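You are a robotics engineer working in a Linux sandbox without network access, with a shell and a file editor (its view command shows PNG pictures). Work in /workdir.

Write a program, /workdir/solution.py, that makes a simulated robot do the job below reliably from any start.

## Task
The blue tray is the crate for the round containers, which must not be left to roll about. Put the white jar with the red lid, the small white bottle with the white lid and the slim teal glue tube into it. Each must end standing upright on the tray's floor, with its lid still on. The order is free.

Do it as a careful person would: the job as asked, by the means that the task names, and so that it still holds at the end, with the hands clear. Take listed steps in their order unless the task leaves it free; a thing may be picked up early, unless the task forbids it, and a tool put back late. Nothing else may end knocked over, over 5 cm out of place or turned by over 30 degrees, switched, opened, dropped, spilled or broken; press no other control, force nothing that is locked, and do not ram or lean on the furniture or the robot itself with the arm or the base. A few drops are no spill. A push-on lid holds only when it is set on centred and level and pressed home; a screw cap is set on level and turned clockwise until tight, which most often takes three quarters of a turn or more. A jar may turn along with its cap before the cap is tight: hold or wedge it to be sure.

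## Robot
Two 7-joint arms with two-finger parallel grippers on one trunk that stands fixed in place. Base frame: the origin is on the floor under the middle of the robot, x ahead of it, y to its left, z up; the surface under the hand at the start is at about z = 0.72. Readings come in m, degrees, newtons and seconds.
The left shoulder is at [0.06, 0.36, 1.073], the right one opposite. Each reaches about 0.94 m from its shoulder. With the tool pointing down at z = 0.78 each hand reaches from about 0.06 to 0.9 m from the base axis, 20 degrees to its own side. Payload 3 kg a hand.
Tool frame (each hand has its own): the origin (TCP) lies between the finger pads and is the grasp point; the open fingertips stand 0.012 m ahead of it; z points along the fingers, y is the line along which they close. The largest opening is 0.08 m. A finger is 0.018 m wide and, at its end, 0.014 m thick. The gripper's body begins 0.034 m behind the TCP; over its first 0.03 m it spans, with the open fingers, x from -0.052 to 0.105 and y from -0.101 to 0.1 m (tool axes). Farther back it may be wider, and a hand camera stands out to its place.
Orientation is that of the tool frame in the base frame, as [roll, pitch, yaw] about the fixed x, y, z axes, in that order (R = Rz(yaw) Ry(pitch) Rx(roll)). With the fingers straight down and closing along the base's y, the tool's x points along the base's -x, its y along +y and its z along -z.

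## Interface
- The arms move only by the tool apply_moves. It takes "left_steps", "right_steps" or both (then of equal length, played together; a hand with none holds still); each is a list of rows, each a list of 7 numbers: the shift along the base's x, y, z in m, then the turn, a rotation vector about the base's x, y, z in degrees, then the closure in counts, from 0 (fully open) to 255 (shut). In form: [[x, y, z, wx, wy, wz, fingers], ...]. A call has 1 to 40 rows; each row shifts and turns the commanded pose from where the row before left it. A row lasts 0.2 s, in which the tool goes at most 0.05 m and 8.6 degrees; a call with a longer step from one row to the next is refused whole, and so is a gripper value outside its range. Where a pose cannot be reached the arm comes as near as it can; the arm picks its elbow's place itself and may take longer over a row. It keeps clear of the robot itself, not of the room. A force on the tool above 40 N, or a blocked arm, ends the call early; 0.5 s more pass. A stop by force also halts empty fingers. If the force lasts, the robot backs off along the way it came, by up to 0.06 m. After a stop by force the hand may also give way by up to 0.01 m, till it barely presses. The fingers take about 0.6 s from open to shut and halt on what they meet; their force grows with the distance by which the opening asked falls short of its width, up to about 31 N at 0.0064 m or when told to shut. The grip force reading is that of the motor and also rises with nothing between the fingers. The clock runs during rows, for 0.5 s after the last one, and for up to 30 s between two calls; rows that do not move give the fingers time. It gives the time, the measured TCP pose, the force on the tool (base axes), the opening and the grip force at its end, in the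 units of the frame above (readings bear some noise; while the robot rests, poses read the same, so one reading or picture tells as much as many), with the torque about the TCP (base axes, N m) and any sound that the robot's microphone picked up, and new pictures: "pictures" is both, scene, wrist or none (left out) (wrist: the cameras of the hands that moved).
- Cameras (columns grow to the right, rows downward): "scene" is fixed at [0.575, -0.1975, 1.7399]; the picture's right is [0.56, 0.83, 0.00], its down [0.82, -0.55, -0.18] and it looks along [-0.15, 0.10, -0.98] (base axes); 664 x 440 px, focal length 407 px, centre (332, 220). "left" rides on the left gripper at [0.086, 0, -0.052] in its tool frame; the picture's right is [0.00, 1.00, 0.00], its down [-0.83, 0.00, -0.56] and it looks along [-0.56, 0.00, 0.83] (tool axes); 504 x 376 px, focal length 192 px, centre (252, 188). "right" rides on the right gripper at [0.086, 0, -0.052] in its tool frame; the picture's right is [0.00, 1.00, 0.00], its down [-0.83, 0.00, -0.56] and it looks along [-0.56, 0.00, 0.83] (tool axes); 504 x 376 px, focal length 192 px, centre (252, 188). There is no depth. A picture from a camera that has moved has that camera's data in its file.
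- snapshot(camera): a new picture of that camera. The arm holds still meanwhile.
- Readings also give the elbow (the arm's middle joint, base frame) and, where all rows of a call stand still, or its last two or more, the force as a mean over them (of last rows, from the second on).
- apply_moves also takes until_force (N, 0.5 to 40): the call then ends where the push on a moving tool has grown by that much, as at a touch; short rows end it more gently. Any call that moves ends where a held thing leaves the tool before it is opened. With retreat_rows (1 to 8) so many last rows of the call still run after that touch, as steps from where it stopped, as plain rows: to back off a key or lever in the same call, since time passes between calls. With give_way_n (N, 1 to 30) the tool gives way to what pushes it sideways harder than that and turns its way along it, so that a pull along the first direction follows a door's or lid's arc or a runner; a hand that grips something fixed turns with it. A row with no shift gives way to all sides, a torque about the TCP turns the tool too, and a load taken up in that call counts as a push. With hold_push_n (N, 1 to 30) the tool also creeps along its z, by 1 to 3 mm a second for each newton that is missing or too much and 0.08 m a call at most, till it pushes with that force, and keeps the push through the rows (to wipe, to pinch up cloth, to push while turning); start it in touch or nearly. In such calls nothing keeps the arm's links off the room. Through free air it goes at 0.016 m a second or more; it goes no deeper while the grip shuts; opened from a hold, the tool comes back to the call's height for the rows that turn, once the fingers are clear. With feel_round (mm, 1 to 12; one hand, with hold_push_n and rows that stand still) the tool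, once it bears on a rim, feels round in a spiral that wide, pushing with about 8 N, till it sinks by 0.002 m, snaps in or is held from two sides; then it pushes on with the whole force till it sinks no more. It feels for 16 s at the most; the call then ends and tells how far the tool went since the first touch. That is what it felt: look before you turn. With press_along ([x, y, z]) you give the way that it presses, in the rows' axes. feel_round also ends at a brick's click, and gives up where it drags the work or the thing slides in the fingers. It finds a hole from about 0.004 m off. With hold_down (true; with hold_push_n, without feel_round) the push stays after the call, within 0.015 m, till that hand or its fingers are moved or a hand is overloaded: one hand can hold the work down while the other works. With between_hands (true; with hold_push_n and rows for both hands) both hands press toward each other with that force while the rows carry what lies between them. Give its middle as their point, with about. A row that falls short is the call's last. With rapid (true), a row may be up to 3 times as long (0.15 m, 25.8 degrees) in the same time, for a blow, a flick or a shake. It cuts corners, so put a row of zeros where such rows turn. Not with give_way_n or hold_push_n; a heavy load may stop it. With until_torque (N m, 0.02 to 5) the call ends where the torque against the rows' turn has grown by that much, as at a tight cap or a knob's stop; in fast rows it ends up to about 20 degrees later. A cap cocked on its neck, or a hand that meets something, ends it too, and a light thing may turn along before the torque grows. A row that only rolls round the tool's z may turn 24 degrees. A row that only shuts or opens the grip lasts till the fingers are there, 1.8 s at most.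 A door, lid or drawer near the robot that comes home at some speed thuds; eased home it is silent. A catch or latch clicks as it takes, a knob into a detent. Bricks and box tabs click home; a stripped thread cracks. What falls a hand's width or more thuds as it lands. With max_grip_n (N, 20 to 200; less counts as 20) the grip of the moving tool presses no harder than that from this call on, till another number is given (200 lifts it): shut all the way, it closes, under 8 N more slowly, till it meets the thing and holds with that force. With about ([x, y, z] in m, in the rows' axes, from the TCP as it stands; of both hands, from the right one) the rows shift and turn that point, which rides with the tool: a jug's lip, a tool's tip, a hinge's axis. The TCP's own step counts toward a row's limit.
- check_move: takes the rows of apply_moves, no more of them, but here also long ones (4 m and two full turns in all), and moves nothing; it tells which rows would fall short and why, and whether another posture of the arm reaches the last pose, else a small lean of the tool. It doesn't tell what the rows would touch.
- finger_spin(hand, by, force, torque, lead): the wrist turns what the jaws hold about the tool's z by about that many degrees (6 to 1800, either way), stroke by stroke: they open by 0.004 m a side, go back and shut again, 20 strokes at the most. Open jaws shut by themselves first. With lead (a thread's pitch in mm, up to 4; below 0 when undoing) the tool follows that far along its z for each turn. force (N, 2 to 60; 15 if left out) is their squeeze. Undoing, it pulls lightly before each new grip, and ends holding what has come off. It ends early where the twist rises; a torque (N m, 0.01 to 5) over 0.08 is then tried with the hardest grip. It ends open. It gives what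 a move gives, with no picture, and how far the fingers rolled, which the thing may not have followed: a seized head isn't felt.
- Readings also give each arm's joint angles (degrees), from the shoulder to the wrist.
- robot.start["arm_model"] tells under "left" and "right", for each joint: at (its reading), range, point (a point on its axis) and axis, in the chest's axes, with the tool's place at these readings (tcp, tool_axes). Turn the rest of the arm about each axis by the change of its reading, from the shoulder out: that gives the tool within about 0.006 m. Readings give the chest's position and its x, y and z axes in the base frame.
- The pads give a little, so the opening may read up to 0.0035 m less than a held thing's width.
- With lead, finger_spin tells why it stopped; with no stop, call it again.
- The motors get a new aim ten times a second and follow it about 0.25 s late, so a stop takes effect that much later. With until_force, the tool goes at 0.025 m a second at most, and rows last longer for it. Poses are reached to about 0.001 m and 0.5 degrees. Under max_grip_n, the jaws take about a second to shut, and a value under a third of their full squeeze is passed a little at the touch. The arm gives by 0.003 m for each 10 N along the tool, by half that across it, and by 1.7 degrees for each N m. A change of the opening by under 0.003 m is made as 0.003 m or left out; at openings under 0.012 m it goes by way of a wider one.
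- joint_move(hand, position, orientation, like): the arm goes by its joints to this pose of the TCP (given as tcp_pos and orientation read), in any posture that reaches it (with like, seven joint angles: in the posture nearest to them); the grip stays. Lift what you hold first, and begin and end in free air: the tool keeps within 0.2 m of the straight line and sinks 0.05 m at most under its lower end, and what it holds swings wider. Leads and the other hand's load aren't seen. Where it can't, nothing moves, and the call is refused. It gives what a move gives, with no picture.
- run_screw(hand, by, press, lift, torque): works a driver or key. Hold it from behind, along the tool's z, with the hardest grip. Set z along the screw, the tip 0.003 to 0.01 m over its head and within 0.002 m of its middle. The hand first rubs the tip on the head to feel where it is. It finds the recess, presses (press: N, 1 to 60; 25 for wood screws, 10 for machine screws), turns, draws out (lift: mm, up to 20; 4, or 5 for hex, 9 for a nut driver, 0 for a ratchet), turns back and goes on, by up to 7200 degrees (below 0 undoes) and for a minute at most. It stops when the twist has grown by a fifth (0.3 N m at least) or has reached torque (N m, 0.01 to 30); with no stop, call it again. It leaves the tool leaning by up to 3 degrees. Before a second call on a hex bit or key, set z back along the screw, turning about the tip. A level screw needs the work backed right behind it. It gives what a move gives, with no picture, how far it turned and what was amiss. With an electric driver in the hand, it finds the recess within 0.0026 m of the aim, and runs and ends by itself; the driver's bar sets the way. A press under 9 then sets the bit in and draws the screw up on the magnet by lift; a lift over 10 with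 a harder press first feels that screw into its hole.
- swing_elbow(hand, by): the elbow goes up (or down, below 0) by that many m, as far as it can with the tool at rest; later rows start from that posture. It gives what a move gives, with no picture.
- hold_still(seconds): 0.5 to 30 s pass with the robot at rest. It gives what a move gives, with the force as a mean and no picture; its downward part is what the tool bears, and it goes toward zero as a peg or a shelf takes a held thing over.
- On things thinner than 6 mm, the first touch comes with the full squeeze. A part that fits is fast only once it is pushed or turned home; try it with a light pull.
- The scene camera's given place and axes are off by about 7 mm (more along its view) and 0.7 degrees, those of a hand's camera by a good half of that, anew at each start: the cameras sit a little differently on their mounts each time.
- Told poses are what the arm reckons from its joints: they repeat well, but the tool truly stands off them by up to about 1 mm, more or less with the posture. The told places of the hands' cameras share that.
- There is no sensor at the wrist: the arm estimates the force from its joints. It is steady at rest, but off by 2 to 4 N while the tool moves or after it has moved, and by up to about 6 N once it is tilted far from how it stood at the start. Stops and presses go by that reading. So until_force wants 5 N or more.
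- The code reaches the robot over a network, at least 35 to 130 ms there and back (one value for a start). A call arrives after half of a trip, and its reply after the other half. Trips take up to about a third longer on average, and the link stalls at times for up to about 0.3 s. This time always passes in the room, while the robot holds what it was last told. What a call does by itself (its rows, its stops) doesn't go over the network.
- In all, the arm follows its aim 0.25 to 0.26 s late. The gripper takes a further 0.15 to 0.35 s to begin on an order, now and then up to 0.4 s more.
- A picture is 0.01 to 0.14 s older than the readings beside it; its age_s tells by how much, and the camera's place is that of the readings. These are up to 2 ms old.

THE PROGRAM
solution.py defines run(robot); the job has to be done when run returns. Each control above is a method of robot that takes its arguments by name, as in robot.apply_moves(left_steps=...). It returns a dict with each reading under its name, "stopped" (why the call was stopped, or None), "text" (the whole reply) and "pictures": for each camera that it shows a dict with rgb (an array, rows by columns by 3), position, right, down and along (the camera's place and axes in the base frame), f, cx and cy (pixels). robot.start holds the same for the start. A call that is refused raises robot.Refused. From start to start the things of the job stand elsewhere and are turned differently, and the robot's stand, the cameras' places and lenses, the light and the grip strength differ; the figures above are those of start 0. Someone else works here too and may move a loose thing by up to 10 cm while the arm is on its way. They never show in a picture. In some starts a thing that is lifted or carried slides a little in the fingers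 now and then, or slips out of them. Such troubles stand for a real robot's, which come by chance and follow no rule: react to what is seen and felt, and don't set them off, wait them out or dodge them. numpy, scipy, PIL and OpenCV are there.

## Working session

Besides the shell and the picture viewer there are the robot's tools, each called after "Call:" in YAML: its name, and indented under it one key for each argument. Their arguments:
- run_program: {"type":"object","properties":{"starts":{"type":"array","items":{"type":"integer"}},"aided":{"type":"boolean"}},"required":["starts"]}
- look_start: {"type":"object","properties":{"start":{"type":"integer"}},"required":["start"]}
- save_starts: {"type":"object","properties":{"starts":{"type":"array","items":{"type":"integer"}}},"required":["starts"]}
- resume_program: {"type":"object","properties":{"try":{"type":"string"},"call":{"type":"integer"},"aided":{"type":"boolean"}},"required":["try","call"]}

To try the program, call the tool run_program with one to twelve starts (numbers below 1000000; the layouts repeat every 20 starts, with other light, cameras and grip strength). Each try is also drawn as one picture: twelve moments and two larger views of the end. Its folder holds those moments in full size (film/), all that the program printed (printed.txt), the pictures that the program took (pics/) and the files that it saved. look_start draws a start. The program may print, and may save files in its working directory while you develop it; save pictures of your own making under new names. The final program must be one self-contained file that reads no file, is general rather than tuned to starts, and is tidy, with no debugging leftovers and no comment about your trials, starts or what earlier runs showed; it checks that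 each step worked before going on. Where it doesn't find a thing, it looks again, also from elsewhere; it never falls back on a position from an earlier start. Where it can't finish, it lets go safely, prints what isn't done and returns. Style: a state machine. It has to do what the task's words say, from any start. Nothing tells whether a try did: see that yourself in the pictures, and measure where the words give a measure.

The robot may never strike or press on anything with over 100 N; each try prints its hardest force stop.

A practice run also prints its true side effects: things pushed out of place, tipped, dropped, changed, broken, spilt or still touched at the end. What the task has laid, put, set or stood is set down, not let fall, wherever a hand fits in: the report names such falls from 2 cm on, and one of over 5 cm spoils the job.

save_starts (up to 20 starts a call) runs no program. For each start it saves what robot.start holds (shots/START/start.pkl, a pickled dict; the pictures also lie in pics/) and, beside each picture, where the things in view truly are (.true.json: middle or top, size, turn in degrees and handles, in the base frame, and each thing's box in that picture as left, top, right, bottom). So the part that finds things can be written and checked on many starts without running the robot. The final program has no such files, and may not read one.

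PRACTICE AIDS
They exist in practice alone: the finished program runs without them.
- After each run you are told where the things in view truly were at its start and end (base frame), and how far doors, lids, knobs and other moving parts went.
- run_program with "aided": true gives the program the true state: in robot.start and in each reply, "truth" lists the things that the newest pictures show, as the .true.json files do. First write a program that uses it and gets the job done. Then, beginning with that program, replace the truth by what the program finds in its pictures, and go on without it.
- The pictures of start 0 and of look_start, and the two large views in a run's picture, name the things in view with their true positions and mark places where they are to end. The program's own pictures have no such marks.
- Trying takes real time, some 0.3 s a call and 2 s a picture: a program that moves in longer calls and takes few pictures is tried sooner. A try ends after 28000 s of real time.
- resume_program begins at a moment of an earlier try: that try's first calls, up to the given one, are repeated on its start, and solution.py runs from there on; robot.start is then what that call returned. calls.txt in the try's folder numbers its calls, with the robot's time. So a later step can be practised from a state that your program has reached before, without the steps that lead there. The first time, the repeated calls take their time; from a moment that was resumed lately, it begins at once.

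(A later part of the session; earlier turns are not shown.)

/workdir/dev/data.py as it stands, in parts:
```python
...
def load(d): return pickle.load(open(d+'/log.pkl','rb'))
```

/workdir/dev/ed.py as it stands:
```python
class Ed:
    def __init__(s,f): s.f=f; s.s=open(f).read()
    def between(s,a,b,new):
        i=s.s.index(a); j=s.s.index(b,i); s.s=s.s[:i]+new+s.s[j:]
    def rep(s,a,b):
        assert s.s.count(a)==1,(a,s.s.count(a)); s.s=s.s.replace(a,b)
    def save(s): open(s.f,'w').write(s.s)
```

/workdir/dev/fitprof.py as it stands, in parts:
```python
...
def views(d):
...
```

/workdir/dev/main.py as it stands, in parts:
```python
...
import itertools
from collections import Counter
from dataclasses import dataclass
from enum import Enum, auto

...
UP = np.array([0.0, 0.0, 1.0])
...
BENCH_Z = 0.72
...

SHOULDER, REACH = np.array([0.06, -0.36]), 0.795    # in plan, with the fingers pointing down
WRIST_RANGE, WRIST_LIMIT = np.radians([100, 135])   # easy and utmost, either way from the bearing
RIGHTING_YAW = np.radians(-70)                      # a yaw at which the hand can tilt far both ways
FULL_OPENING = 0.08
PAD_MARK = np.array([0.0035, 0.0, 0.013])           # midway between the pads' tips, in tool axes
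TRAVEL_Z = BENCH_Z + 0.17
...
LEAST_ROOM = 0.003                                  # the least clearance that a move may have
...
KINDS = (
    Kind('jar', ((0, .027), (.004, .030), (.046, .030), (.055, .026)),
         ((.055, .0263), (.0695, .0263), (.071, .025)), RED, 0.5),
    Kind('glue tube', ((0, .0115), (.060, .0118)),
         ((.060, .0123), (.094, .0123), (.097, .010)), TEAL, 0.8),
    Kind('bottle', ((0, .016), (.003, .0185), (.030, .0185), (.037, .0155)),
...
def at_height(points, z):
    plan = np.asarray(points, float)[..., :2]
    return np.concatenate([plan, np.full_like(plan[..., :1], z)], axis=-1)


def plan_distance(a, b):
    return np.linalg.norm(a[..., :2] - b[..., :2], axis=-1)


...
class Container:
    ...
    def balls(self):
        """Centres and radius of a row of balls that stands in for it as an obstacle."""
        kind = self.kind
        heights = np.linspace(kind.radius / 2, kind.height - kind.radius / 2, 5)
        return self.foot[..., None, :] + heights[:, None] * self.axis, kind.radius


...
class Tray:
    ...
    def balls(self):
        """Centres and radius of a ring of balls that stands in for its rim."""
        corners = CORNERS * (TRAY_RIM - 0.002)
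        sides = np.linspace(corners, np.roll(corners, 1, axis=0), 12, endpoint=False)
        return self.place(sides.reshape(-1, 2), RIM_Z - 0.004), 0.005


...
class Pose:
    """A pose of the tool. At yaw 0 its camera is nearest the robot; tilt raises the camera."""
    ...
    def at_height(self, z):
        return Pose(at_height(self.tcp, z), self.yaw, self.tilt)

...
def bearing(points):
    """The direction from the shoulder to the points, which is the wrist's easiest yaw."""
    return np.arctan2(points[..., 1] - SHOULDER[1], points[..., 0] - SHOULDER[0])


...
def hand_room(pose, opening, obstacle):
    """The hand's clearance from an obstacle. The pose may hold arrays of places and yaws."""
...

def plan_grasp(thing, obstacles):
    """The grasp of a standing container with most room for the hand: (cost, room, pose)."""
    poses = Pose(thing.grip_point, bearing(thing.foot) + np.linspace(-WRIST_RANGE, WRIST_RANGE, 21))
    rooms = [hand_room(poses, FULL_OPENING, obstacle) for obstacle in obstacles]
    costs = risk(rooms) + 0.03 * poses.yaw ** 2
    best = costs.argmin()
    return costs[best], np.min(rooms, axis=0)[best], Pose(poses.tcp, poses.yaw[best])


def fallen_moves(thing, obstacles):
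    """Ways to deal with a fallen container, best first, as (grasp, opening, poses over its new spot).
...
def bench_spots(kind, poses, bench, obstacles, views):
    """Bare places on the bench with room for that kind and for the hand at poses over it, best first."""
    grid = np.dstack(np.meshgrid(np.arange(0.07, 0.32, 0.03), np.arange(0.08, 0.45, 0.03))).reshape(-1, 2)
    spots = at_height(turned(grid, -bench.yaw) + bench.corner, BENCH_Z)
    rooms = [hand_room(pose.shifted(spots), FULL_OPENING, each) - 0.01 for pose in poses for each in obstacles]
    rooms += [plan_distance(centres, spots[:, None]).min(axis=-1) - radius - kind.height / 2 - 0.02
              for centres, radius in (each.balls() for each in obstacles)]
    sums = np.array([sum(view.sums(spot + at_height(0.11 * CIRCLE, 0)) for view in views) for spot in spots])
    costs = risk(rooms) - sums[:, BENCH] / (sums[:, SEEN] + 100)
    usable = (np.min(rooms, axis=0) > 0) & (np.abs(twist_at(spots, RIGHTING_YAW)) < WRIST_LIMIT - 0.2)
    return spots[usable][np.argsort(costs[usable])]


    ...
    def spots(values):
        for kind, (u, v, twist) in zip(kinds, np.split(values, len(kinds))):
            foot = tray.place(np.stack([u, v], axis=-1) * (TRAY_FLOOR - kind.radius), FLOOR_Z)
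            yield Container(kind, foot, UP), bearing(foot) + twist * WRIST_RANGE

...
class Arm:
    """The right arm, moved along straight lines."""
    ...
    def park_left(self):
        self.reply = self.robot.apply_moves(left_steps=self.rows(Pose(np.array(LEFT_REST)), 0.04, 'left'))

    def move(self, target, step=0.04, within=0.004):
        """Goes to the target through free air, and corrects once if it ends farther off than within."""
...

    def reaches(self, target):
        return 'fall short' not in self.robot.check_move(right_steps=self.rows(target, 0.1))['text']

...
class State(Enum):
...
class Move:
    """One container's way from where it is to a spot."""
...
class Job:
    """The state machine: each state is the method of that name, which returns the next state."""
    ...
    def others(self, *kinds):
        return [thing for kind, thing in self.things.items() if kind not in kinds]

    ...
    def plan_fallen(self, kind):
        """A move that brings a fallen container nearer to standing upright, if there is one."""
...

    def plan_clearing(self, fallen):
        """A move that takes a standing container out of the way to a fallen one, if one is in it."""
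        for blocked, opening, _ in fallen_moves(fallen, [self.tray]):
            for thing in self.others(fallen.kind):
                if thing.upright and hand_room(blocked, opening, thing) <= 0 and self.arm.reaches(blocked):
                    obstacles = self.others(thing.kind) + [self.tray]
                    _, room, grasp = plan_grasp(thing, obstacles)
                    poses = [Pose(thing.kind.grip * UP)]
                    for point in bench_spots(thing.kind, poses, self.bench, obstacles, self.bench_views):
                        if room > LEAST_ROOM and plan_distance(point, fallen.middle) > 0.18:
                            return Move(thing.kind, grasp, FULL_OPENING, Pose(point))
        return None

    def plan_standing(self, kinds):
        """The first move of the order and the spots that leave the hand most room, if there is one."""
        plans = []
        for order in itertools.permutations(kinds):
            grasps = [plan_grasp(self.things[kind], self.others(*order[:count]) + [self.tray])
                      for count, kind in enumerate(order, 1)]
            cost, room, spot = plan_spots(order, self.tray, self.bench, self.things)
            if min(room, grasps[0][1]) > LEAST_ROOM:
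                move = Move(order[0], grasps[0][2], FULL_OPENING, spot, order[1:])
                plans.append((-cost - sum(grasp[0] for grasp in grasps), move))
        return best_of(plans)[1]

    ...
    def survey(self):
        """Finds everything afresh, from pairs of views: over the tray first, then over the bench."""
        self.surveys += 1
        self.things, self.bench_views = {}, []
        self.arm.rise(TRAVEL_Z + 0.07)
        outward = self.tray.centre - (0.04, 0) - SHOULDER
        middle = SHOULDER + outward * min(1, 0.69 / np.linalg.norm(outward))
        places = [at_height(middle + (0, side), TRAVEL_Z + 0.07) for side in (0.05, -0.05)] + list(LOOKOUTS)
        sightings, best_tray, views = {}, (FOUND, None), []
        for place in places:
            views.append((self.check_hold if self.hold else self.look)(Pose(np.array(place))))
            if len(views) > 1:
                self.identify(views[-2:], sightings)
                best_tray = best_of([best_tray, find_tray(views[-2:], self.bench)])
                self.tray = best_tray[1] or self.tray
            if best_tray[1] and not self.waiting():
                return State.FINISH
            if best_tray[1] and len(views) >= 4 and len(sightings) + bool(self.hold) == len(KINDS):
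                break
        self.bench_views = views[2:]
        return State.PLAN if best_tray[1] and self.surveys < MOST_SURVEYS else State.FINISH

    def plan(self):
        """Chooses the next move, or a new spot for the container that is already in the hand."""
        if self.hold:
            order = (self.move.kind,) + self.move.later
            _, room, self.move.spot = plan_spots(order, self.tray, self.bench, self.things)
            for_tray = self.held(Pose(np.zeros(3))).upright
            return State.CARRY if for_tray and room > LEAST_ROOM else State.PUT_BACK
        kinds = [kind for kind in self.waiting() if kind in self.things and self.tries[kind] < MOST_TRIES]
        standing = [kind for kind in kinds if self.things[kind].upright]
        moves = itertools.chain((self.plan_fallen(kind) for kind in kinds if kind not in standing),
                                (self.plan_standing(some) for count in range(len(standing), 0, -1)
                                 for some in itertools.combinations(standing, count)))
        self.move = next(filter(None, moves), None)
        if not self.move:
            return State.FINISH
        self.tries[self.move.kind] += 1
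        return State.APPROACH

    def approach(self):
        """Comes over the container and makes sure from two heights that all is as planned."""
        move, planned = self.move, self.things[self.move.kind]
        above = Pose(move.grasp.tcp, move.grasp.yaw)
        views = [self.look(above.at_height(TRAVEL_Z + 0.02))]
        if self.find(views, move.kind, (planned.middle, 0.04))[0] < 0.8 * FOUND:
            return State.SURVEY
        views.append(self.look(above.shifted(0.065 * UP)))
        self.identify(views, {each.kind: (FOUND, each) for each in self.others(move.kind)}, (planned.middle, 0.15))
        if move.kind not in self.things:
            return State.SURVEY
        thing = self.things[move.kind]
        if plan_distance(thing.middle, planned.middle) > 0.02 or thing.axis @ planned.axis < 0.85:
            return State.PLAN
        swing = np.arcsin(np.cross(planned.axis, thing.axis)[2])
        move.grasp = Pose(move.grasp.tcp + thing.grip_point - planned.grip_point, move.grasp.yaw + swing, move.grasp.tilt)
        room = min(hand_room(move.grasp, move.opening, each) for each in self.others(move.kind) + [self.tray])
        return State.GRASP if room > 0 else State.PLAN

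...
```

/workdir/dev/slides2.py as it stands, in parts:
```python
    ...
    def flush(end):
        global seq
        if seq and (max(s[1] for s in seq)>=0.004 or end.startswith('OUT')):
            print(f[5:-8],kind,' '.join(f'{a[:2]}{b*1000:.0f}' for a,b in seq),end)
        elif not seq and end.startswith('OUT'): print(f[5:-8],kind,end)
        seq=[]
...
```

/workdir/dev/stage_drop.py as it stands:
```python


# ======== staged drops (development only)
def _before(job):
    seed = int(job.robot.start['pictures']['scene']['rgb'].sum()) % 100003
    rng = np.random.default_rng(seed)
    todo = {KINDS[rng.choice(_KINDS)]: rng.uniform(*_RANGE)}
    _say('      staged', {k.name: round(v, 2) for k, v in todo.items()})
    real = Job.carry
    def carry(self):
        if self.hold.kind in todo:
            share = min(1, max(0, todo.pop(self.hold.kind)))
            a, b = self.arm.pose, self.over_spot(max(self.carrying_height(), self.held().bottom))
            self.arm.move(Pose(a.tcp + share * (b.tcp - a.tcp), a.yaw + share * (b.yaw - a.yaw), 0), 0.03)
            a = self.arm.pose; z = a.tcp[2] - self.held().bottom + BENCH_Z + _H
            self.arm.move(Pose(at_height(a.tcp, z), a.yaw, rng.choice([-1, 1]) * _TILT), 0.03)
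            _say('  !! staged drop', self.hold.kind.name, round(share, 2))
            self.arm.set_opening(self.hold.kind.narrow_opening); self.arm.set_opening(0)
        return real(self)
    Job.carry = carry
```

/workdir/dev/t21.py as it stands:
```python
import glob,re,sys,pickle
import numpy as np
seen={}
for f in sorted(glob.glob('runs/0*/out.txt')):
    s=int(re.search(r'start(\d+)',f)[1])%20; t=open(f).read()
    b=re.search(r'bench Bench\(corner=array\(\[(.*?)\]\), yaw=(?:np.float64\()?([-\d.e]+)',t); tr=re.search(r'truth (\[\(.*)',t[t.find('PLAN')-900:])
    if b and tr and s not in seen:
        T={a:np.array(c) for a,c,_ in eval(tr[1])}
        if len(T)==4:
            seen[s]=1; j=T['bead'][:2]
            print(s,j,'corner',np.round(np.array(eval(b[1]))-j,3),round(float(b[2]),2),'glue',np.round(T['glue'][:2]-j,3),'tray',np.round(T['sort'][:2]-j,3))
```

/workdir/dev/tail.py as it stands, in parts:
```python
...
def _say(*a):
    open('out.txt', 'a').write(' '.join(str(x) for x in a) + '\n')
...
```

```bash
cd /workdir && cp dev/main_v4.py solution.py && grep -c 'side_grip' dev/main.py && python - <<'EOF'
import pickle,glob,re,numpy as np
# how near the elbow limit and how wound the arm got in earlier logged runs
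rows=[]
for f in sorted(glob.glob('runs/0*/log.pkl'))[-60:]:
    try: L=pickle.load(open(f,'rb'))
    except Exception: continue
    if not L: continue
    q=np.array([r['right_joint angles'] for _,r,_ in L]); i=q[:,3].argmax()
    rows.append((f.split('/')[1],round(q[:,3].max()),L[i][1]['right_tcp_pos'],round(q[:,2].max()),round(q[:,0].min())))
for r in sorted(rows,key=lambda r:-r[1])[:8]: print(r)
print('J3 max percentiles',np.percentile([r[3] for r in rows],[10,50,90,100]))
EOF
python dev/t21.py | cut -c1-120
```

```text
3
('009_start41', 174, [0.3081, -0.2649, 0.9102], 124, -108)
('012_start54', 174, [0.3143, -0.2187, 0.9101], 118, -118)
('013_start60', 174, [0.2998, -0.2233, 0.9105], 122, -113)
('013_start61', 174, [0.3087, -0.2276, 0.8106], 142, -108)
('031_start0', 174, [0.3016, -0.2214, 0.8882], 144, -120)
('017_start80', 172, [0.3019, -0.2211, 0.8992], 127, -103)
('009_start40', 171, [0.2982, -0.2216, 0.8552], 114, -98)
('010_start50', 169, [0.3595, -0.2431, 0.91], 156, -131)
J3 max percentiles [ 44.7 116.  145.  156. ]
0 [0.431 0.087] corner [-0.148 -0.431] 0.03 glue [-0.129 -0.309] tray [ 0.19  -0.306]
4 [0.431 0.137] corner [-0.149 -0.426] 0.0 glue [-0.026 -0.104] tray [ 0.16  -0.313]
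16 [0.481 0.187] corner [-0.153 -0.427] 0.0 glue [-0.056 -0.297] tray [ 0.359 -0.321]
1 [0.381 0.087] corner [-0.172 -0.429] 0.01 glue [ 0.066 -0.091] tray [ 0.244 -0.29 ]
2 [0.481 0.187] corner [-0.147 -0.43 ] 0.05 glue [ 0.057 -0.119] tray [ 0.189 -0.31 ]
3 [0.481 0.087] corner [-0.153 -0.428] 0.01 glue [ 0.096 -0.205] tray [ 0.324 -0.331]
5 [0.431 0.137] corner [-0.149 -0.426] 0.0 glue [-0.083 -0.272] tray [ 0.355 -0.29 ]
6 [0.481 0.137] corner [-0.152 -0.425] -0.01 glue [-0.033 -0.385] tray [ 0.288 -0.312]
7 [0.481 0.187] corner [-0.156 -0.425] -0.0 glue [-0.095 -0.354] tray [ 0.324 -0.316]
8 [0.431 0.087] corner [-0.153 -0.432] -0.0 glue [-0.047 -0.132] tray [ 0.254 -0.292]
9 [0.431 0.137] corner [-0.148 -0.425] 0.0 glue [-0.014 -0.203] tray [ 0.161 -0.306]
10 [0.431 0.137] corner [-0.149 -0.428] 0.0 glue [-0.041 -0.285] tray [ 0.165 -0.29 ]
11 [0.381 0.137] corner [-0.147 -0.421] -0.0 glue [-0.004 -0.206] tray [ 0.323 -0.33 ]
12 [0.431 0.137] corner [-0.154 -0.424] -0.01 glue [-0.041 -0.354] tray [ 0.304 -0.324]
13 [0.431 0.187] corner [-0.146 -0.437] 0.08 glue [-0.11  -0.148] tray [ 0.185 -0.303]
14 [0.381 0.137] corner [-0.149 -0.424] -0.01 glue [-0.064 -0.355] tray [ 0.341 -0.284]
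15 [0.381 0.187] corner [-0.176 -0.425] 0.0 glue [-0.057 -0.168] tray [ 0.277 -0.321]
17 [0.381 0.137] corner [-0.147 -0.429] 0.0 glue [ 0.07 -0.32] tray [ 0.224 -0.326]
18 [0.381 0.137] corner [-0.148 -0.425] 0.0 glue [ 0.03  -0.282] tray [ 0.266 -0.329]
19 [0.481 0.187] corner [-0.149 -0.426] 0.01 glue [ 0.03  -0.338] tray [ 0.242 -0.332]
```

```bash
cd /workdir && (cat dev/main.py; cat <<'EOF'


def run(robot):
    arm = Arm(robot); arm.park_left()
    out = open('out.txt', 'w')
    def say(*a): out.write(' '.join(map(str, a)) + '\n'); out.flush()
    def q(): return arm.reply['right_joint angles'], arm.reply['right_tcp_pos'], arm.reply['right_orientation'], arm.reply['time']
    arm.move(Pose(np.array([0.38, 0.02, 1.03])))
    say(q())
    for z in (0.91, 0.855, 0.79, 0.746):
        say('z', z, 'y from -0.32 by 0.04')
        for x in (0.25, 0.28, 0.31, 0.34):
            say('  ', x, ' '.join('Y' if arm.reaches(Pose(np.array([x, y, z]))) else '.' for y in np.arange(-0.32, -0.1, 0.04)))
    say(robot.check_move(right_steps=arm.rows(Pose(np.array([0.25, -0.30, 0.79])), 0.1))['text'])
    for _ in range(5):
        for p in ((0.43, 0.09, 0.86), (0.67, -0.2, 0.87), (0.58, -0.27, 0.96), (0.38, -0.16, 1.03), (0.38, 0.02, 1.03)):
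            arm.move(Pose(np.array(p)), within=0.02)
        say(q())
    r = arm.reply
    arm.reply = robot.joint_move(hand='right', position=r['right_tcp_pos'], orientation=r['right_orientation'], like=[5, -25, 5, 150, 0, 55, 10])
    say(q()); say(arm.reply['text'][:1500])
    out.close()
EOF
) > solution.py
```

```text
(no output)
```

Call:
run_program:
  starts: [0]
  aided: true

```text
start 0: the program ran to its end; ended at 71 s after 125 calls; force stops 0; side effects: none; picture: runs/032_start0/film.png
truly, at the start (base frame, m): bead pot middle [0.431, 0.087, 0.754], turned -90.0 degrees; sorting tray top [0.621, -0.219, 0.724], turned -68.0 degrees; pill bottle middle [0.431, -0.063, 0.745], turned -90.0 degrees; glue stick middle [0.302, -0.222, 0.768], turned 74.0 degrees; bead pot lid middle [0.431, 0.087, 0.785], turned -90.0 degrees; clip box middle [0.605, 0.178, 0.733], turned -10.0 degrees; kitchen scale tare button middle [0.614, -0.02, 0.739], slid to -0.0 (shut 0.0, open 0.002); kitchen scale middle [0.7, 0.035, 0.729], turned -90.0 degrees; pill bottle lid middle [0.431, -0.063, 0.767], turned -90.0 degrees; long toy block middle [0.63, 0.26, 0.735], turned -65.0 degrees; sorting tray middle [0.621, -0.219, 0.74], turned -68.0 degrees; checker board middle [0.775, 0.25, 0.725], turned -86.0 degrees; CLR button middle [0.922, 0.08, 0.771], slid to -0.0 (shut 0.0, open 0.002); CAL button middle [0.922, 0.13, 0.771], slid to -0.0 (shut 0.0, open 0.002); console power switch middle [0.931, 0.005, 0.792], turned to -22.0 degrees (shut -22.0, open 22.0); SCAN button middle [0.922, 0.18, 0.771], slid to -0.0 (shut 0.0, open 0.002)
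truly, at the end (base frame, m): bead pot middle [0.431, 0.087, 0.754], turned -90.0 degrees; sorting tray top [0.621, -0.219, 0.724], turned -68.0 degrees; pill bottle middle [0.431, -0.063, 0.745], turned -90.0 degrees; glue stick middle [0.302, -0.222, 0.768], turned 74.0 degrees; bead pot lid middle [0.431, 0.087, 0.785], turned -90.0 degrees; pill bottle lid middle [0.431, -0.063, 0.767], turned -90.0 degrees; kitchen scale tare button middle [0.614, -0.02, 0.739], slid to -0.0 (shut 0.0, open 0.002); clip box middle [0.605, 0.178, 0.733], turned -10.0 degrees; kitchen scale middle [0.7, 0.035, 0.729], turned -90.0 degrees
truly, parts that move: kitchen scale tare button slides from 0 (shut) to 2 (open) mm: -0 at the start, -0 to -0 on the way, -0 at the end; CLR button slides from 0 (shut) to 2 (open) mm: -0 at the start, -0 to -0 on the way, -0 at the end; CAL button slides from 0 (shut) to 2 (open) mm: -0 at the start, -0 to -0 on the way, -0 at the end; console power switch turns from -22 (shut) to 22 (open) degrees: -22 at the start, -22 to -22 on the way, -22 at the end; SCAN button slides from 0 (shut) to 2 (open) mm: -0 at the start, -0 to -0 on the way, -0 at the end
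```

```bash
cd /workdir && cp dev/main_v4.py solution.py && cat $(ls -d runs/*_start0 | tail -1)/out.txt
```

```text
([18.0, -6.6, 31.5, 131.5, 4.1, 54.5, 47.0], [0.38, 0.021, 1.0301], [-179.8, -0.1, 179.9], 5.4)
z 0.91 y from -0.32 by 0.04
   0.25 . . . . Y Y
   0.28 . . . Y Y Y
   0.31 Y Y Y Y Y Y
   0.34 Y Y Y Y Y Y
z 0.855 y from -0.32 by 0.04
   0.25 . . . . Y Y
   0.28 . . . Y Y Y
   0.31 . Y Y Y Y Y
   0.34 Y Y Y Y Y Y
z 0.79 y from -0.32 by 0.04
   0.25 . . . Y Y Y
   0.28 . Y Y Y Y Y
   0.31 Y Y Y Y Y Y
   0.34 Y Y Y Y Y Y
z 0.746 y from -0.32 by 0.04
   0.25 . Y Y Y Y Y
   0.28 Y Y Y Y Y Y
   0.31 Y Y Y Y Y Y
   0.34 Y Y Y Y Y Y
right hand would fall short: row 4, 5 (row 4: joint 4 at its end (1 is at the shoulder); short by 0.012 m and 0.0 degrees; another posture of the arm reaches the last pose)
([1.5, -9.0, 47.3, 132.0, 8.5, 54.4, 43.6], [0.3793, 0.0194, 1.0298], [179.8, -0.2, 179.9], 26.9)
([-21.1, -16.3, 68.5, 131.1, 18.3, 56.6, 36.1], [0.38, 0.0201, 1.0305], [-179.9, -0.2, -179.9], 36.8)
([-33.5, -31.2, 77.4, 129.5, 34.7, 63.5, 24.3], [0.3793, 0.0202, 1.0295], [-179.7, -0.6, -180.0], 46.0)
([-39.7, -48.6, 78.0, 127.9, 49.8, 73.8, 14.0], [0.3797, 0.0203, 1.0298], [-179.8, -0.1, 179.9], 56.5)
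([-44.2, -62.0, 76.4, 126.1, 59.5, 84.2, 8.1], [0.3807, 0.0208, 1.0299], [-179.8, -0.5, 179.8], 68.2)
([8.2, -7.0, 40.9, 131.0, 5.7, 55.1, 45.7], [0.3811, 0.0212, 1.0297], [-179.6, -0.5, 179.9], 70.5)
time: 70.5
left_tcp_pos: [0.3305, 0.4998, 1.0807]
left_orientation: [-180.0, 0.0, 179.9]
left_contact_force: [2.2, 1.4, -0.2]
left_moment: [-0.11, 0.15, -0.03]
left_finger_gap: 0.0802
left_grip_force: 0.1
left_joint angles: [-3.9, -49.2, -20.7, 157.1, -16.5, 71.0, -12.3]
left_elbow: [-0.1299, 0.3759, 1.3381]
right_tcp_pos: [0.3811, 0.0212, 1.0297]
right_orientation: [-179.6, -0.5, 179.9]
right_contact_force: [1.3, -0.4, -1.4]
right_moment: [0.13, 0.04, -0.11]
right_finger_gap: 0.0802
right_grip_force: 0.1
right_joint angles: [8.2, -7.0, 40.9, 131.0, 5.7, 55.1, 45.7]
right_elbow: [0.0748, -0.303, 1.3939]
chest position: [0.0, 0.0001, 1.073]
chest axes: [[1.0, 0.0001, 0.0001], [-0.0001, 1.0, 0.0], [-0.0001, 0.0, 1.0]]
```

```bash
cd /workdir && cat > dev/e3.py <<'EOF'
import sys; sys.path.insert(0,'dev')
from ed import Ed
e=Ed('dev/main.py')
e.rep('''from collections import Counter
''','''from collections import Counter
from contextlib import suppress
''')
e.rep('''SHOULDER, REACH = np.array([0.06, -0.36]), 0.795    # in plan, with the fingers pointing down
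''','''SHOULDER = np.array([0.06, -0.36])
NEAREST, REACH = 0.27, 0.795                        # from the shoulder in plan, with the fingers down
EASY_JOINTS = [5, -25, 5, 150, 0, 55, 10]           # a posture with the elbow straight up
''')
e.rep('''    def reaches(self, target):''','''    def unwind(self):
        """Brings the joints back to their easy posture, from which they drift over many moves."""
        with suppress(self.robot.Refused):
            self.reply = self.robot.joint_move(hand='right', position=self.reply['right_tcp_pos'],
                                               orientation=self.reply['right_orientation'], like=EASY_JOINTS)

    def reaches(self, target):''')
e.rep('''        self.bench_views = views[2:]
''','''        self.bench_views = views[2:]
        if not self.hold:
            self.arm.unwind()
''')
e.rep('''def plan_grasp(thing, obstacles):''','''def plan_grasp(thing, obstacles, tilt=0.0):''')
e.rep('''    poses = Pose(thing.grip_point, bearing(thing.foot) + np.linspace(-WRIST_RANGE, WRIST_RANGE, 21))
''','''    twists = np.linspace(-1, 1, 21) * (WRIST_RANGE / 2 if tilt else WRIST_RANGE)
    poses = Pose(thing.grip_point, bearing(thing.foot) + twists, tilt)
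''')
e.rep("Pose(poses.tcp, poses.yaw[best])","Pose(poses.tcp, poses.yaw[best], tilt)")
e.rep('''    rooms += [plan_distance(centres, spots[:, None]).min(axis=-1) - radius - kind.height / 2 - 0.02
              for centres, radius in (each.balls() for each in obstacles)]
''','''    rooms += [plan_distance(centres, spots[:, None]).min(axis=-1) - radius - kind.height / 2 - 0.02
              for centres, radius in (each.balls() for each in obstacles)]
    rooms += [plan_distance(spots, SHOULDER) - NEAREST - 0.02]
''')
e.between('''    def plan_clearing(''','''    def plan_standing(''','''    def plan_clearing(self, fallen):
        """A move that takes a standing container out of the way to a fallen one, if one is in it."""
        for blocked, opening, _ in fallen_moves(fallen, [self.tray]):
            for thing in self.others(fallen.kind):
                if thing.upright and hand_room(blocked, opening, thing) <= 0 and self.arm.reaches(blocked):
                    return self.plan_shifting(thing, fallen.middle)
        return None

    def plan_shifting(self, thing, away_from, tilt=0.0):
        """A move that stands a container elsewhere on the bench, if there is one."""
        obstacles = self.others(thing.kind) + [self.tray]
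        _, room, grasp = plan_grasp(thing, obstacles, tilt)
        poses = [Pose(thing.kind.grip * UP, 0.0, tilt)]
        for point in bench_spots(thing.kind, poses, self.bench, obstacles, self.bench_views):
            if room > LEAST_ROOM and plan_distance(point, away_from) > 0.18:
                return Move(thing.kind, grasp, FULL_OPENING, Pose(point, 0.0, tilt))
        return None

''')
e.between('''        standing = [kind for kind in kinds if self.things[kind].upright]''','''        self.move = next(filter''','''        fallen = [kind for kind in kinds if not self.things[kind].upright]
        close = [kind for kind in kinds
                 if kind not in fallen and plan_distance(self.things[kind].foot, SHOULDER) < NEAREST]
        ready = [kind for kind in kinds if kind not in fallen + close]
        moves = itertools.chain((self.plan_fallen(kind) for kind in fallen),
                                (self.plan_shifting(self.things[kind], SHOULDER, CLOSE_TILT) for kind in close),
                                (self.plan_standing(some) for count in range(len(ready), 0, -1)
                                 for some in itertools.combinations(ready, count)))
''')
e.rep('''FULL_OPENING = 0.08
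''','''CLOSE_TILT = np.radians(22)                         # a tilt at which it gets nearer than NEAREST
FULL_OPENING = 0.08
''')
e.rep("above = Pose(move.grasp.tcp, move.grasp.yaw)","above = Pose(move.grasp.tcp, move.grasp.yaw, max(move.grasp.tilt, 0))")
e.rep('''        move.grasp = Pose(move.grasp.tcp + thing.grip_point - planned.grip_point, move.grasp.yaw + swing, move.grasp.tilt)
''','''        shift = thing.grip_point - planned.grip_point
        move.grasp = Pose(move.grasp.tcp + shift, move.grasp.yaw + swing, move.grasp.tilt)
''')
e.save()
EOF
python dev/e3.py && awk 'length>115' dev/main.py
cat > dev/stage_close.py <<'EOF'


# ======== staged: first put the tube close to the shoulder (development only)
def _before(job):
    real = Job.plan; todo = [1]
    def plan(self):
        if todo and KINDS[1] in self.things and not self.hold and self.things[KINDS[1]].upright:
            thing = self.things[KINDS[1]]
            point = at_height(self.bench.corner + _OFF, BENCH_Z)
            if plan_distance(thing.foot, point) > 0.02 and self.tries[KINDS[1]] < 3:
                _, room, grasp = plan_grasp(thing, self.others(thing.kind) + [self.tray], CLOSE_TILT)
                self.move = Move(thing.kind, grasp, FULL_OPENING, Pose(point, 0.3, CLOSE_TILT))
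                self.tries[KINDS[1]] += 1
                _say('  !! staged close', point, plan_distance(point, SHOULDER))
                return State.APPROACH
            todo.clear()
        return real(self)
    Job.plan = plan
EOF
(cat dev/main.py dev/tail.py dev/stage_close.py; echo "_OFF=np.array([0.03,0.05])") > solution.py
```

```text
        if not (self.arm.feel(self.over_spot(z + 0.008), 0.005) or self.arm.feel(self.over_spot(z - 0.035), 0.002)):
```

Call:
run_program:
  starts: [14,18,0]
  aided: true

```text
start 14: the program ran to its end; ended at 279 s after 163 calls; force stops 0; side effects: none; picture: runs/033_start14/film.png
truly, at the start (base frame, m): bead pot middle [0.381, 0.137, 0.754], turned -90.0 degrees; sorting tray top [0.722, -0.147, 0.724], turned 2.0 degrees; pill bottle middle [0.381, -0.013, 0.745], turned -90.0 degrees; glue stick middle [0.317, -0.218, 0.768], turned -15.0 degrees; kitchen scale tare button middle [0.564, 0.03, 0.739], slid to -0.0 (shut 0.0, open 0.002); kitchen scale middle [0.65, 0.085, 0.729], turned -90.0 degrees; bead pot lid middle [0.381, 0.137, 0.785], turned -90.0 degrees; clip box middle [0.555, 0.228, 0.733], turned -10.0 degrees; sorting tray middle [0.722, -0.147, 0.74], turned 2.0 degrees; pill bottle lid middle [0.381, -0.013, 0.767], turned -90.0 degrees; long toy block middle [0.58, 0.31, 0.735], turned -65.0 degrees; console power switch middle [0.881, 0.055, 0.792], turned to -22.0 degrees (shut -22.0, open 22.0); CLR button middle [0.872, 0.13, 0.771], slid to -0.0 (shut 0.0, open 0.002); CAL button middle [0.872, 0.18, 0.771], slid to -0.0 (shut 0.0, open 0.002); checker board middle [0.725, 0.3, 0.725], turned -86.0 degrees; SCAN button middle [0.872, 0.23, 0.771], slid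 to -0.0 (shut 0.0, open 0.002)
truly, at the end (base frame, m): bead pot middle [0.698, -0.188, 0.758], turned -47.0 degrees; sorting tray top [0.722, -0.147, 0.724], turned 2.0 degrees; pill bottle middle [0.744, -0.117, 0.749], turned -147.0 degrees; glue stick middle [0.677, -0.081, 0.772], turned -49.0 degrees; bead pot lid middle [0.698, -0.188, 0.789], turned -47.0 degrees
truly, parts that move: kitchen scale tare button slides from 0 (shut) to 2 (open) mm: -0 at the start, -0 to -0 on the way, -0 at the end; console power switch turns from -22 (shut) to 22 (open) degrees: -22 at the start, -22 to -22 on the way, -22 at the end; CLR button slides from 0 (shut) to 2 (open) mm: -0 at the start, -0 to -0 on the way, -0 at the end; CAL button slides from 0 (shut) to 2 (open) mm: -0 at the start, -0 to -0 on the way, -0 at the end; SCAN button slides from 0 (shut) to 2 (open) mm: -0 at the start, -0 to -0 on the way, -0 at the end
Done: all three containers stand in the tray.

start 18: the program ran to its end; ended at 266 s after 162 calls; force stops 0; side effects: none; picture: runs/033_start18/film.png
truly, at the start (base frame, m): bead pot middle [0.381, 0.137, 0.754], turned -90.0 degrees; sorting tray top [0.647, -0.192, 0.724], turned -86.0 degrees; pill bottle middle [0.381, -0.013, 0.745], turned -90.0 degrees; glue stick middle [0.411, -0.145, 0.768], turned -177.0 degrees; bead pot lid middle [0.381, 0.137, 0.785], turned -90.0 degrees; pill bottle lid middle [0.381, -0.013, 0.767], turned -90.0 degrees; kitchen scale tare button middle [0.564, 0.03, 0.739], slid to -0.0 (shut 0.0, open 0.002); kitchen scale middle [0.65, 0.085, 0.729], turned -90.0 degrees; clip box middle [0.555, 0.228, 0.733], turned -10.0 degrees; sorting tray middle [0.647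, -0.192, 0.74], turned -86.0 degrees; long toy block middle [0.58, 0.31, 0.735], turned -65.0 degrees
truly, at the end (base frame, m): bead pot middle [0.702, -0.187, 0.758], turned -86.0 degrees; sorting tray top [0.647, -0.192, 0.724], turned -85.0 degrees; pill bottle middle [0.577, -0.192, 0.749], turned -41.0 degrees; glue stick middle [0.634, -0.223, 0.772], turned -164.0 degrees; pill bottle lid middle [0.577, -0.192, 0.771], turned -41.0 degrees; bead pot lid middle [0.702, -0.187, 0.789], turned -86.0 degrees; sorting tray middle [0.647, -0.192, 0.74], turned -85.0 degrees
truly, parts that move: kitchen scale tare button slides from 0 (shut) to 2 (open) mm: -0 at the start, -0 to -0 on the way, -0 at the end; console power switch turns from -22 (shut) to 22 (open) degrees: -22 at the start, -22 to -22 on the way, -22 at the end; CLR button slides from 0 (shut) to 2 (open) mm: -0 at the start, -0 to -0 on the way, -0 at the end; CAL button slides from 0 (shut) to 2 (open) mm: -0 at the start, -0 to -0 on the way, -0 at the end
Done: all three containers stand in the tray.

start 0: the program ran to its end; ended at 272 s after 162 calls; force stops 0; side effects: none; picture: runs/033_start0/film.png
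truly, at the start (base frame, m): bead pot middle [0.431, 0.087, 0.754], turned -90.0 degrees; sorting tray top [0.621, -0.219, 0.724], turned -68.0 degrees; pill bottle middle [0.431, -0.063, 0.745], turned -90.0 degrees; glue stick middle [0.302, -0.222, 0.768], turned 74.0 degrees; bead pot lid middle [0.431, 0.087, 0.785], turned -90.0 degrees; clip box middle [0.605, 0.178, 0.733], turned -10.0 degrees; kitchen scale tare button middle [0.614, -0.02, 0.739], slid to -0.0 (shut 0.0, open 0.002); kitchen scale middle [0.7, 0.035, 0.729], turned -90.0 degrees; pill bottle lid middle [0.431, -0.063, 0.767], turned -90.0 degrees; long toy block middle [0.63, 0.26, 0.735], turned -65.0 degrees; sorting tray middle [0.621, -0.219, 0.74], turned -68.0 degrees; checker board middle [0.775, 0.25, 0.725], turned -86.0 degrees; CLR button middle [0.922, 0.08, 0.771], slid to -0.0 (shut 0.0, open 0.002); CAL button middle [0.922, 0.13, 0.771], slid to -0.0 (shut 0.0, open 0.002); console power switch middle [0.931, 0.005, 0.792], turned to -22.0 degrees (shut -22.0, open 22.0); SCAN button middle [0.922, 0.18, 0.771], slid to -0.0 (shut 0.0, open 0.002)
truly, at the end (base frame, m): bead pot middle [0.67, -0.206, 0.758], turned -95.0 degrees; sorting tray top [0.621, -0.219, 0.724], turned -68.0 degrees; pill bottle middle [0.558, -0.25, 0.749], turned -42.0 degrees; glue stick middle [0.593, -0.179, 0.772], turned 68.0 degrees; pill bottle lid middle [0.558, -0.25, 0.771], turned -42.0 degrees; bead pot lid middle [0.67, -0.206, 0.789], turned -95.0 degrees; sorting tray middle [0.621, -0.219, 0.74], turned -68.0 degrees
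truly, parts that move: kitchen scale tare button slides from 0 (shut) to 2 (open) mm: -0 at the start, -0 to -0 on the way, -0 at the end; CLR button slides from 0 (shut) to 2 (open) mm: -0 at the start, -0 to -0 on the way, -0 at the end; CAL button slides from 0 (shut) to 2 (open) mm: -0 at the start, -0 to -0 on the way, -0 at the end; console power switch turns from -22 (shut) to 22 (open) degrees: -22 at the start, -22 to -22 on the way, -22 at the end; SCAN button slides from 0 (shut) to 2 (open) mm: -0 at the start, -0 to -0 on the way, -0 at the end
Done: all three containers stand in the tray.
```

```bash
cd /workdir && cp dev/main.py solution.py && python - <<'EOF'
import pickle,numpy as np
for s in (14,18,0):
    L=pickle.load(open(f'runs/033_start{s}/log.pkl','rb'))
    q=np.array([r['right_joint angles'] for _,r,_ in L]); print(s,'min',q.min(0),'max',q.max(0))
EOF
grep -n 'staged' runs/033_start*/out.txt; n=$(grep -n 'APPROACH GLUE' runs/033_start14/out.txt | sed -n 2p | cut -d: -f1); sed -n "$((n-3)),$((n+42))p" runs/033_start14/out.txt | cut -c1-200
```

```text
14 min [-14.6 -32.8  10.3  81.2 -33.9  15.7  -7.4] max [ 30.1  49.7  57.7 172.3  22.1  81.8  82.1]
18 min [-19.3 -33.6   6.4  97.6 -33.5  12.5  -2.5] max [ 38.2  41.7  58.9 171.4  22.6  81.6 108.4]
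0 min [-25.7 -35.2  10.3  97.3 -32.    7.4  -6. ] max [ 24.5  39.5  67.3 167.   25.8  81.9  93.4]
runs/033_start0/out.txt:41:  !! staged close [ 0.31309915 -0.29157662  0.72      ] 0.26218492897778534
runs/033_start14/out.txt:41:  !! staged close [ 0.2609724  -0.23816304  0.72      ] 0.23501946500418164
runs/033_start18/out.txt:41:  !! staged close [ 0.2642473  -0.23585479  0.72      ] 0.23901672331102405
      tray 0.85 (array([ 0.7258, -0.1458]), 181.2)
     joint 0 t 79.5 [0.3799, 0.0206, 1.0299] [-180.0, 0.2, 179.8] gap 0.0798 F [0.2, -1.1, 0.5]  
PLAN GLUE TUBE
APPROACH GLUE TUBE
     apply 8 t 81.7 [0.2566, -0.2404, 0.9101] [179.7, -22.0, -178.8] gap 0.0798 F [1.3, 2.8, 1.1]  
    #16 apply 1 t 82.5 [0.2574, -0.2403, 0.91] [180.0, -22.0, -178.9] gap 0.0798 F [1.4, 1.6, 0.5]  
        truth [('bead', [0.381, 0.137, 0.754], 0), ('glue', [0.261, -0.239, 0.768], 0), ('pill', [0.381, -0.013, 0.745], 0), ('sort', [0.722, -0.147, 0.74], 0)]
      contain glue tube 0.82 (array([ 0.2605, -0.2383,  0.72  ]), array([0., 0., 1.]))
     apply 2 t 83.7 [0.257, -0.2401, 0.8546] [180.0, -22.2, -178.9] gap 0.0798 F [-0.2, -0.5, 0.4]  
    #17 apply 1 t 84.5 [0.2572, -0.24, 0.8548] [-180.0, -22.0, -178.9] gap 0.0798 F [-0.3, -0.8, 0.1]  
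        truth [('bead', [0.381, 0.137, 0.754], 0), ('glue', [0.261, -0.239, 0.768], 0), ('pill', [0.381, -0.013, 0.745], 0), ('sort', [0.722, -0.147, 0.74], 0)]
      contain jar -1.0 None
      contain glue tube 0.85 (array([ 0.2606, -0.2384,  0.72  ]), array([0., 0., 1.]))
      contain bottle 0.24 (array([ 0.2086, -0.2227,  0.7385]), array([ 0.06, -1.  ,  0.  ]))
GRASP GLUE TUBE
     apply 2 t 86.3 [0.2572, -0.24, 0.8548] [-180.0, -22.0, -178.9] gap 0.0798 F [-0.2, -0.7, 0.2]  
     apply 1 t 87.0 [0.2611, -0.2378, 0.8552] [180.0, -22.0, -178.4] gap 0.0798 F [0.4, -0.3, -0.2]  
     apply 14 t 90.4 [0.2611, -0.2379, 0.7896] [180.0, -22.1, -178.8] gap 0.0798 F [1.9, 1.0, 0.8]  
    #18 apply 1 t 91.2 [0.2611, -0.2379, 0.7894] [180.0, -22.1, -178.8] gap 0.0798 F [1.9, 0.9, 0.8]  
        truth [('bead', [0.381, 0.137, 0.754], 0), ('glue', [0.261, -0.239, 0.768], 0), ('pill', [0.381, -0.013, 0.745], 0), ('sort', [0.722, -0.147, 0.74], 0)]
     apply 2 t 93.2 [0.2611, -0.2379, 0.7894] [180.0, -22.1, -178.8] gap 0.0238 F [1.9, 0.9, 1.0]  
LIFT GLUE TUBE
     apply 6 t 94.9 [0.2608, -0.2387, 0.8955] [180.0, -22.1, -178.9] gap 0.0238 F [0.5, 0.7, 0.7]  
    #19 apply 1 t 95.7 [0.2611, -0.2387, 0.8952] [180.0, -22.1, -178.8] gap 0.0238 F [0.5, 0.9, 0.9]  
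        truth [('bead', [0.381, 0.137, 0.754], 0), ('glue', [0.261, -0.238, 0.874], 0), ('pill', [0.381, -0.013, 0.745], 0), ('sort', [0.722, -0.147, 0.74], 0)]
      slide glue tube 0.93 -0.002
CARRY GLUE TUBE
     apply 8 t 97.9 [0.4813, -0.1779, 0.8953] [-179.8, -22.1, -179.8] gap 0.0238 F [1.6, 0.2, -0.6]  
    #20 apply 1 t 98.7 [0.4809, -0.1782, 0.8953] [-179.8, -22.1, -179.8] gap 0.0238 F [1.5, 0.0, -0.5]  
        truth [('bead', [0.381, 0.137, 0.754], 0), ('glue', [0.48, -0.178, 0.874], 0), ('pill', [0.381, -0.013, 0.745], 0), ('sort', [0.722, -0.147, 0.74], 0)]
      slide glue tube 0.9 -0.003
SET_DOWN GLUE TUBE
     apply 1 t 99.5 [0.4819, -0.1779, 0.8951] [-179.9, -21.5, 179.7] gap 0.0238 F [1.2, 0.0, 0.0]  
     apply 21 t 104.3 [0.4816, -0.1779, 0.7941] [179.6, -22.2, 179.9] gap 0.0238 F [2.4, -0.6, -0.6]  
     apply 22 t 105.9 [0.4817, -0.1774, 0.7893] [-179.9, -22.1, -179.8] gap 0.0238 F [1.7, 0.0, -0.2] stopped in row 5 (right hand): the force on the tool changed by as much as was asked; the commande
RELEASE GLUE TUBE
     apply 2 t 107.3 [0.4817, -0.1774, 0.7893] [-179.9, -22.0, -179.8] gap 0.0389 F [1.6, 0.0, -0.2]  
     apply 5 t 108.8 [0.4975, -0.1773, 0.831] [-179.8, -22.1, -179.8] gap 0.0389 F [1.3, 0.8, 0.7]  
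     apply 3 t 110.0 [0.4982, -0.1777, 0.8901] [179.6, -22.2, -179.7] gap 0.0389 F [1.7, 0.5, -1.8]  
     apply 2 t 111.6 [0.4983, -0.1777, 0.8902] [179.6, -22.2, -179.7] gap 0.0801 F [1.7, 0.5, -1.7]  
SURVEY GLUE TUBE
     apply 3 t 112.7 [0.4979, -0.1775, 0.9595] [-179.9, -22.0, -179.9] gap 0.0801 F [1.6, 0.5, 1.9]  
     apply 5 t 114.3 [0.6793, -0.0964, 0.9602] [-179.9, -0.4, -180.0] gap 0.0801 F [2.5, -1.3, 0.6]  
    #21 apply 1 t 115.1 [0.679, -0.0971, 0.9601] [180.0, -0.2, 180.0] gap 0.0801 F [2.6, -1.2, 0.8]  
        truth [('bead', [0.381, 0.137, 0.754], 0), ('glue', [0.481, -0.177, 0.768], 0), ('pill', [0.381, -0.013, 0.745], 0), ('sort', [0.722, -0.147, 0.74], 0)]
     apply 3 t 116.3 [0.6789, -0.1971, 0.961] [179.9, -0.1, 180.0] gap 0.0801 F [-0.2, 1.9, 1.1]  
```

View /workdir/runs/033_start14/film.png

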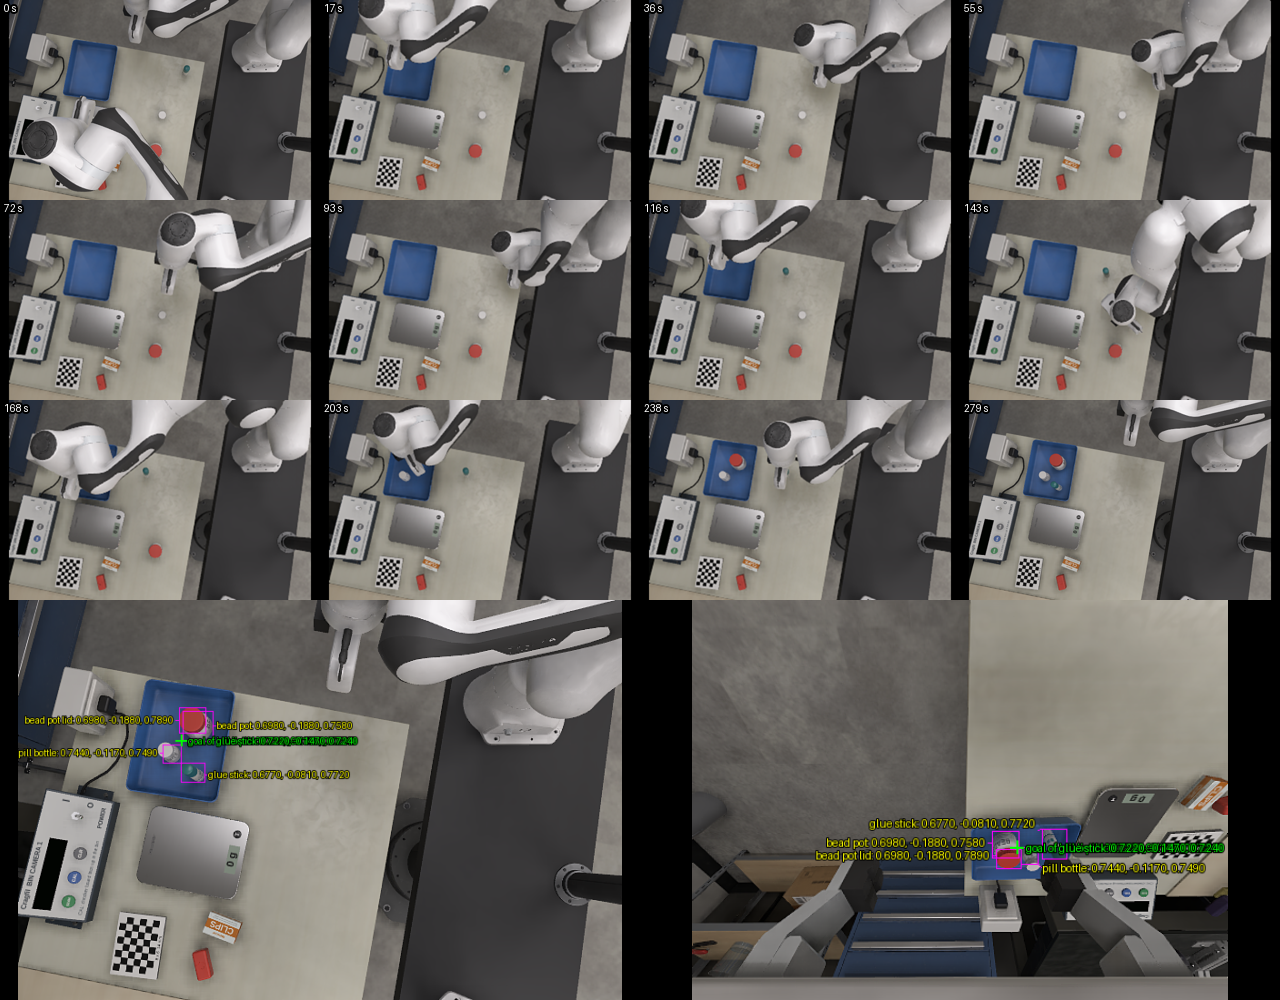

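```bash
cd /workdir && (cat dev/main.py dev/tail.py dev/stage_drop.py; cat <<'EOF'
_RANGE=(-1,0); _KINDS=[0,1,1,1,2]; _H=0.05; _TILT=0.45
_fm = fallen_moves; _first = [1]
def fallen_moves(thing, obstacles):
    for grasp, opening, poses in _fm(thing, obstacles):
        if poses[0].tilt > 1 and (abs(poses[0].yaw - RIGHTING_YAW) < 0.01 or _first): continue
        if thing.lying and not grasp.tilt:
            g = Pose(thing.grip_point + 0.004 * UP - 0.3 * thing.kind.height * thing.axis, grasp.yaw, 0.0)
            if min(hand_room(g, opening, each) for each in obstacles) > 0: grasp = g
        yield grasp, opening, poses
_rel = Job.release
def _release(self):
    if self.hold.kind in self.upset: _first.clear()
    return _rel(self)
Job.release = _release
EOF
) > solution.py
```

```text
(no output)
```

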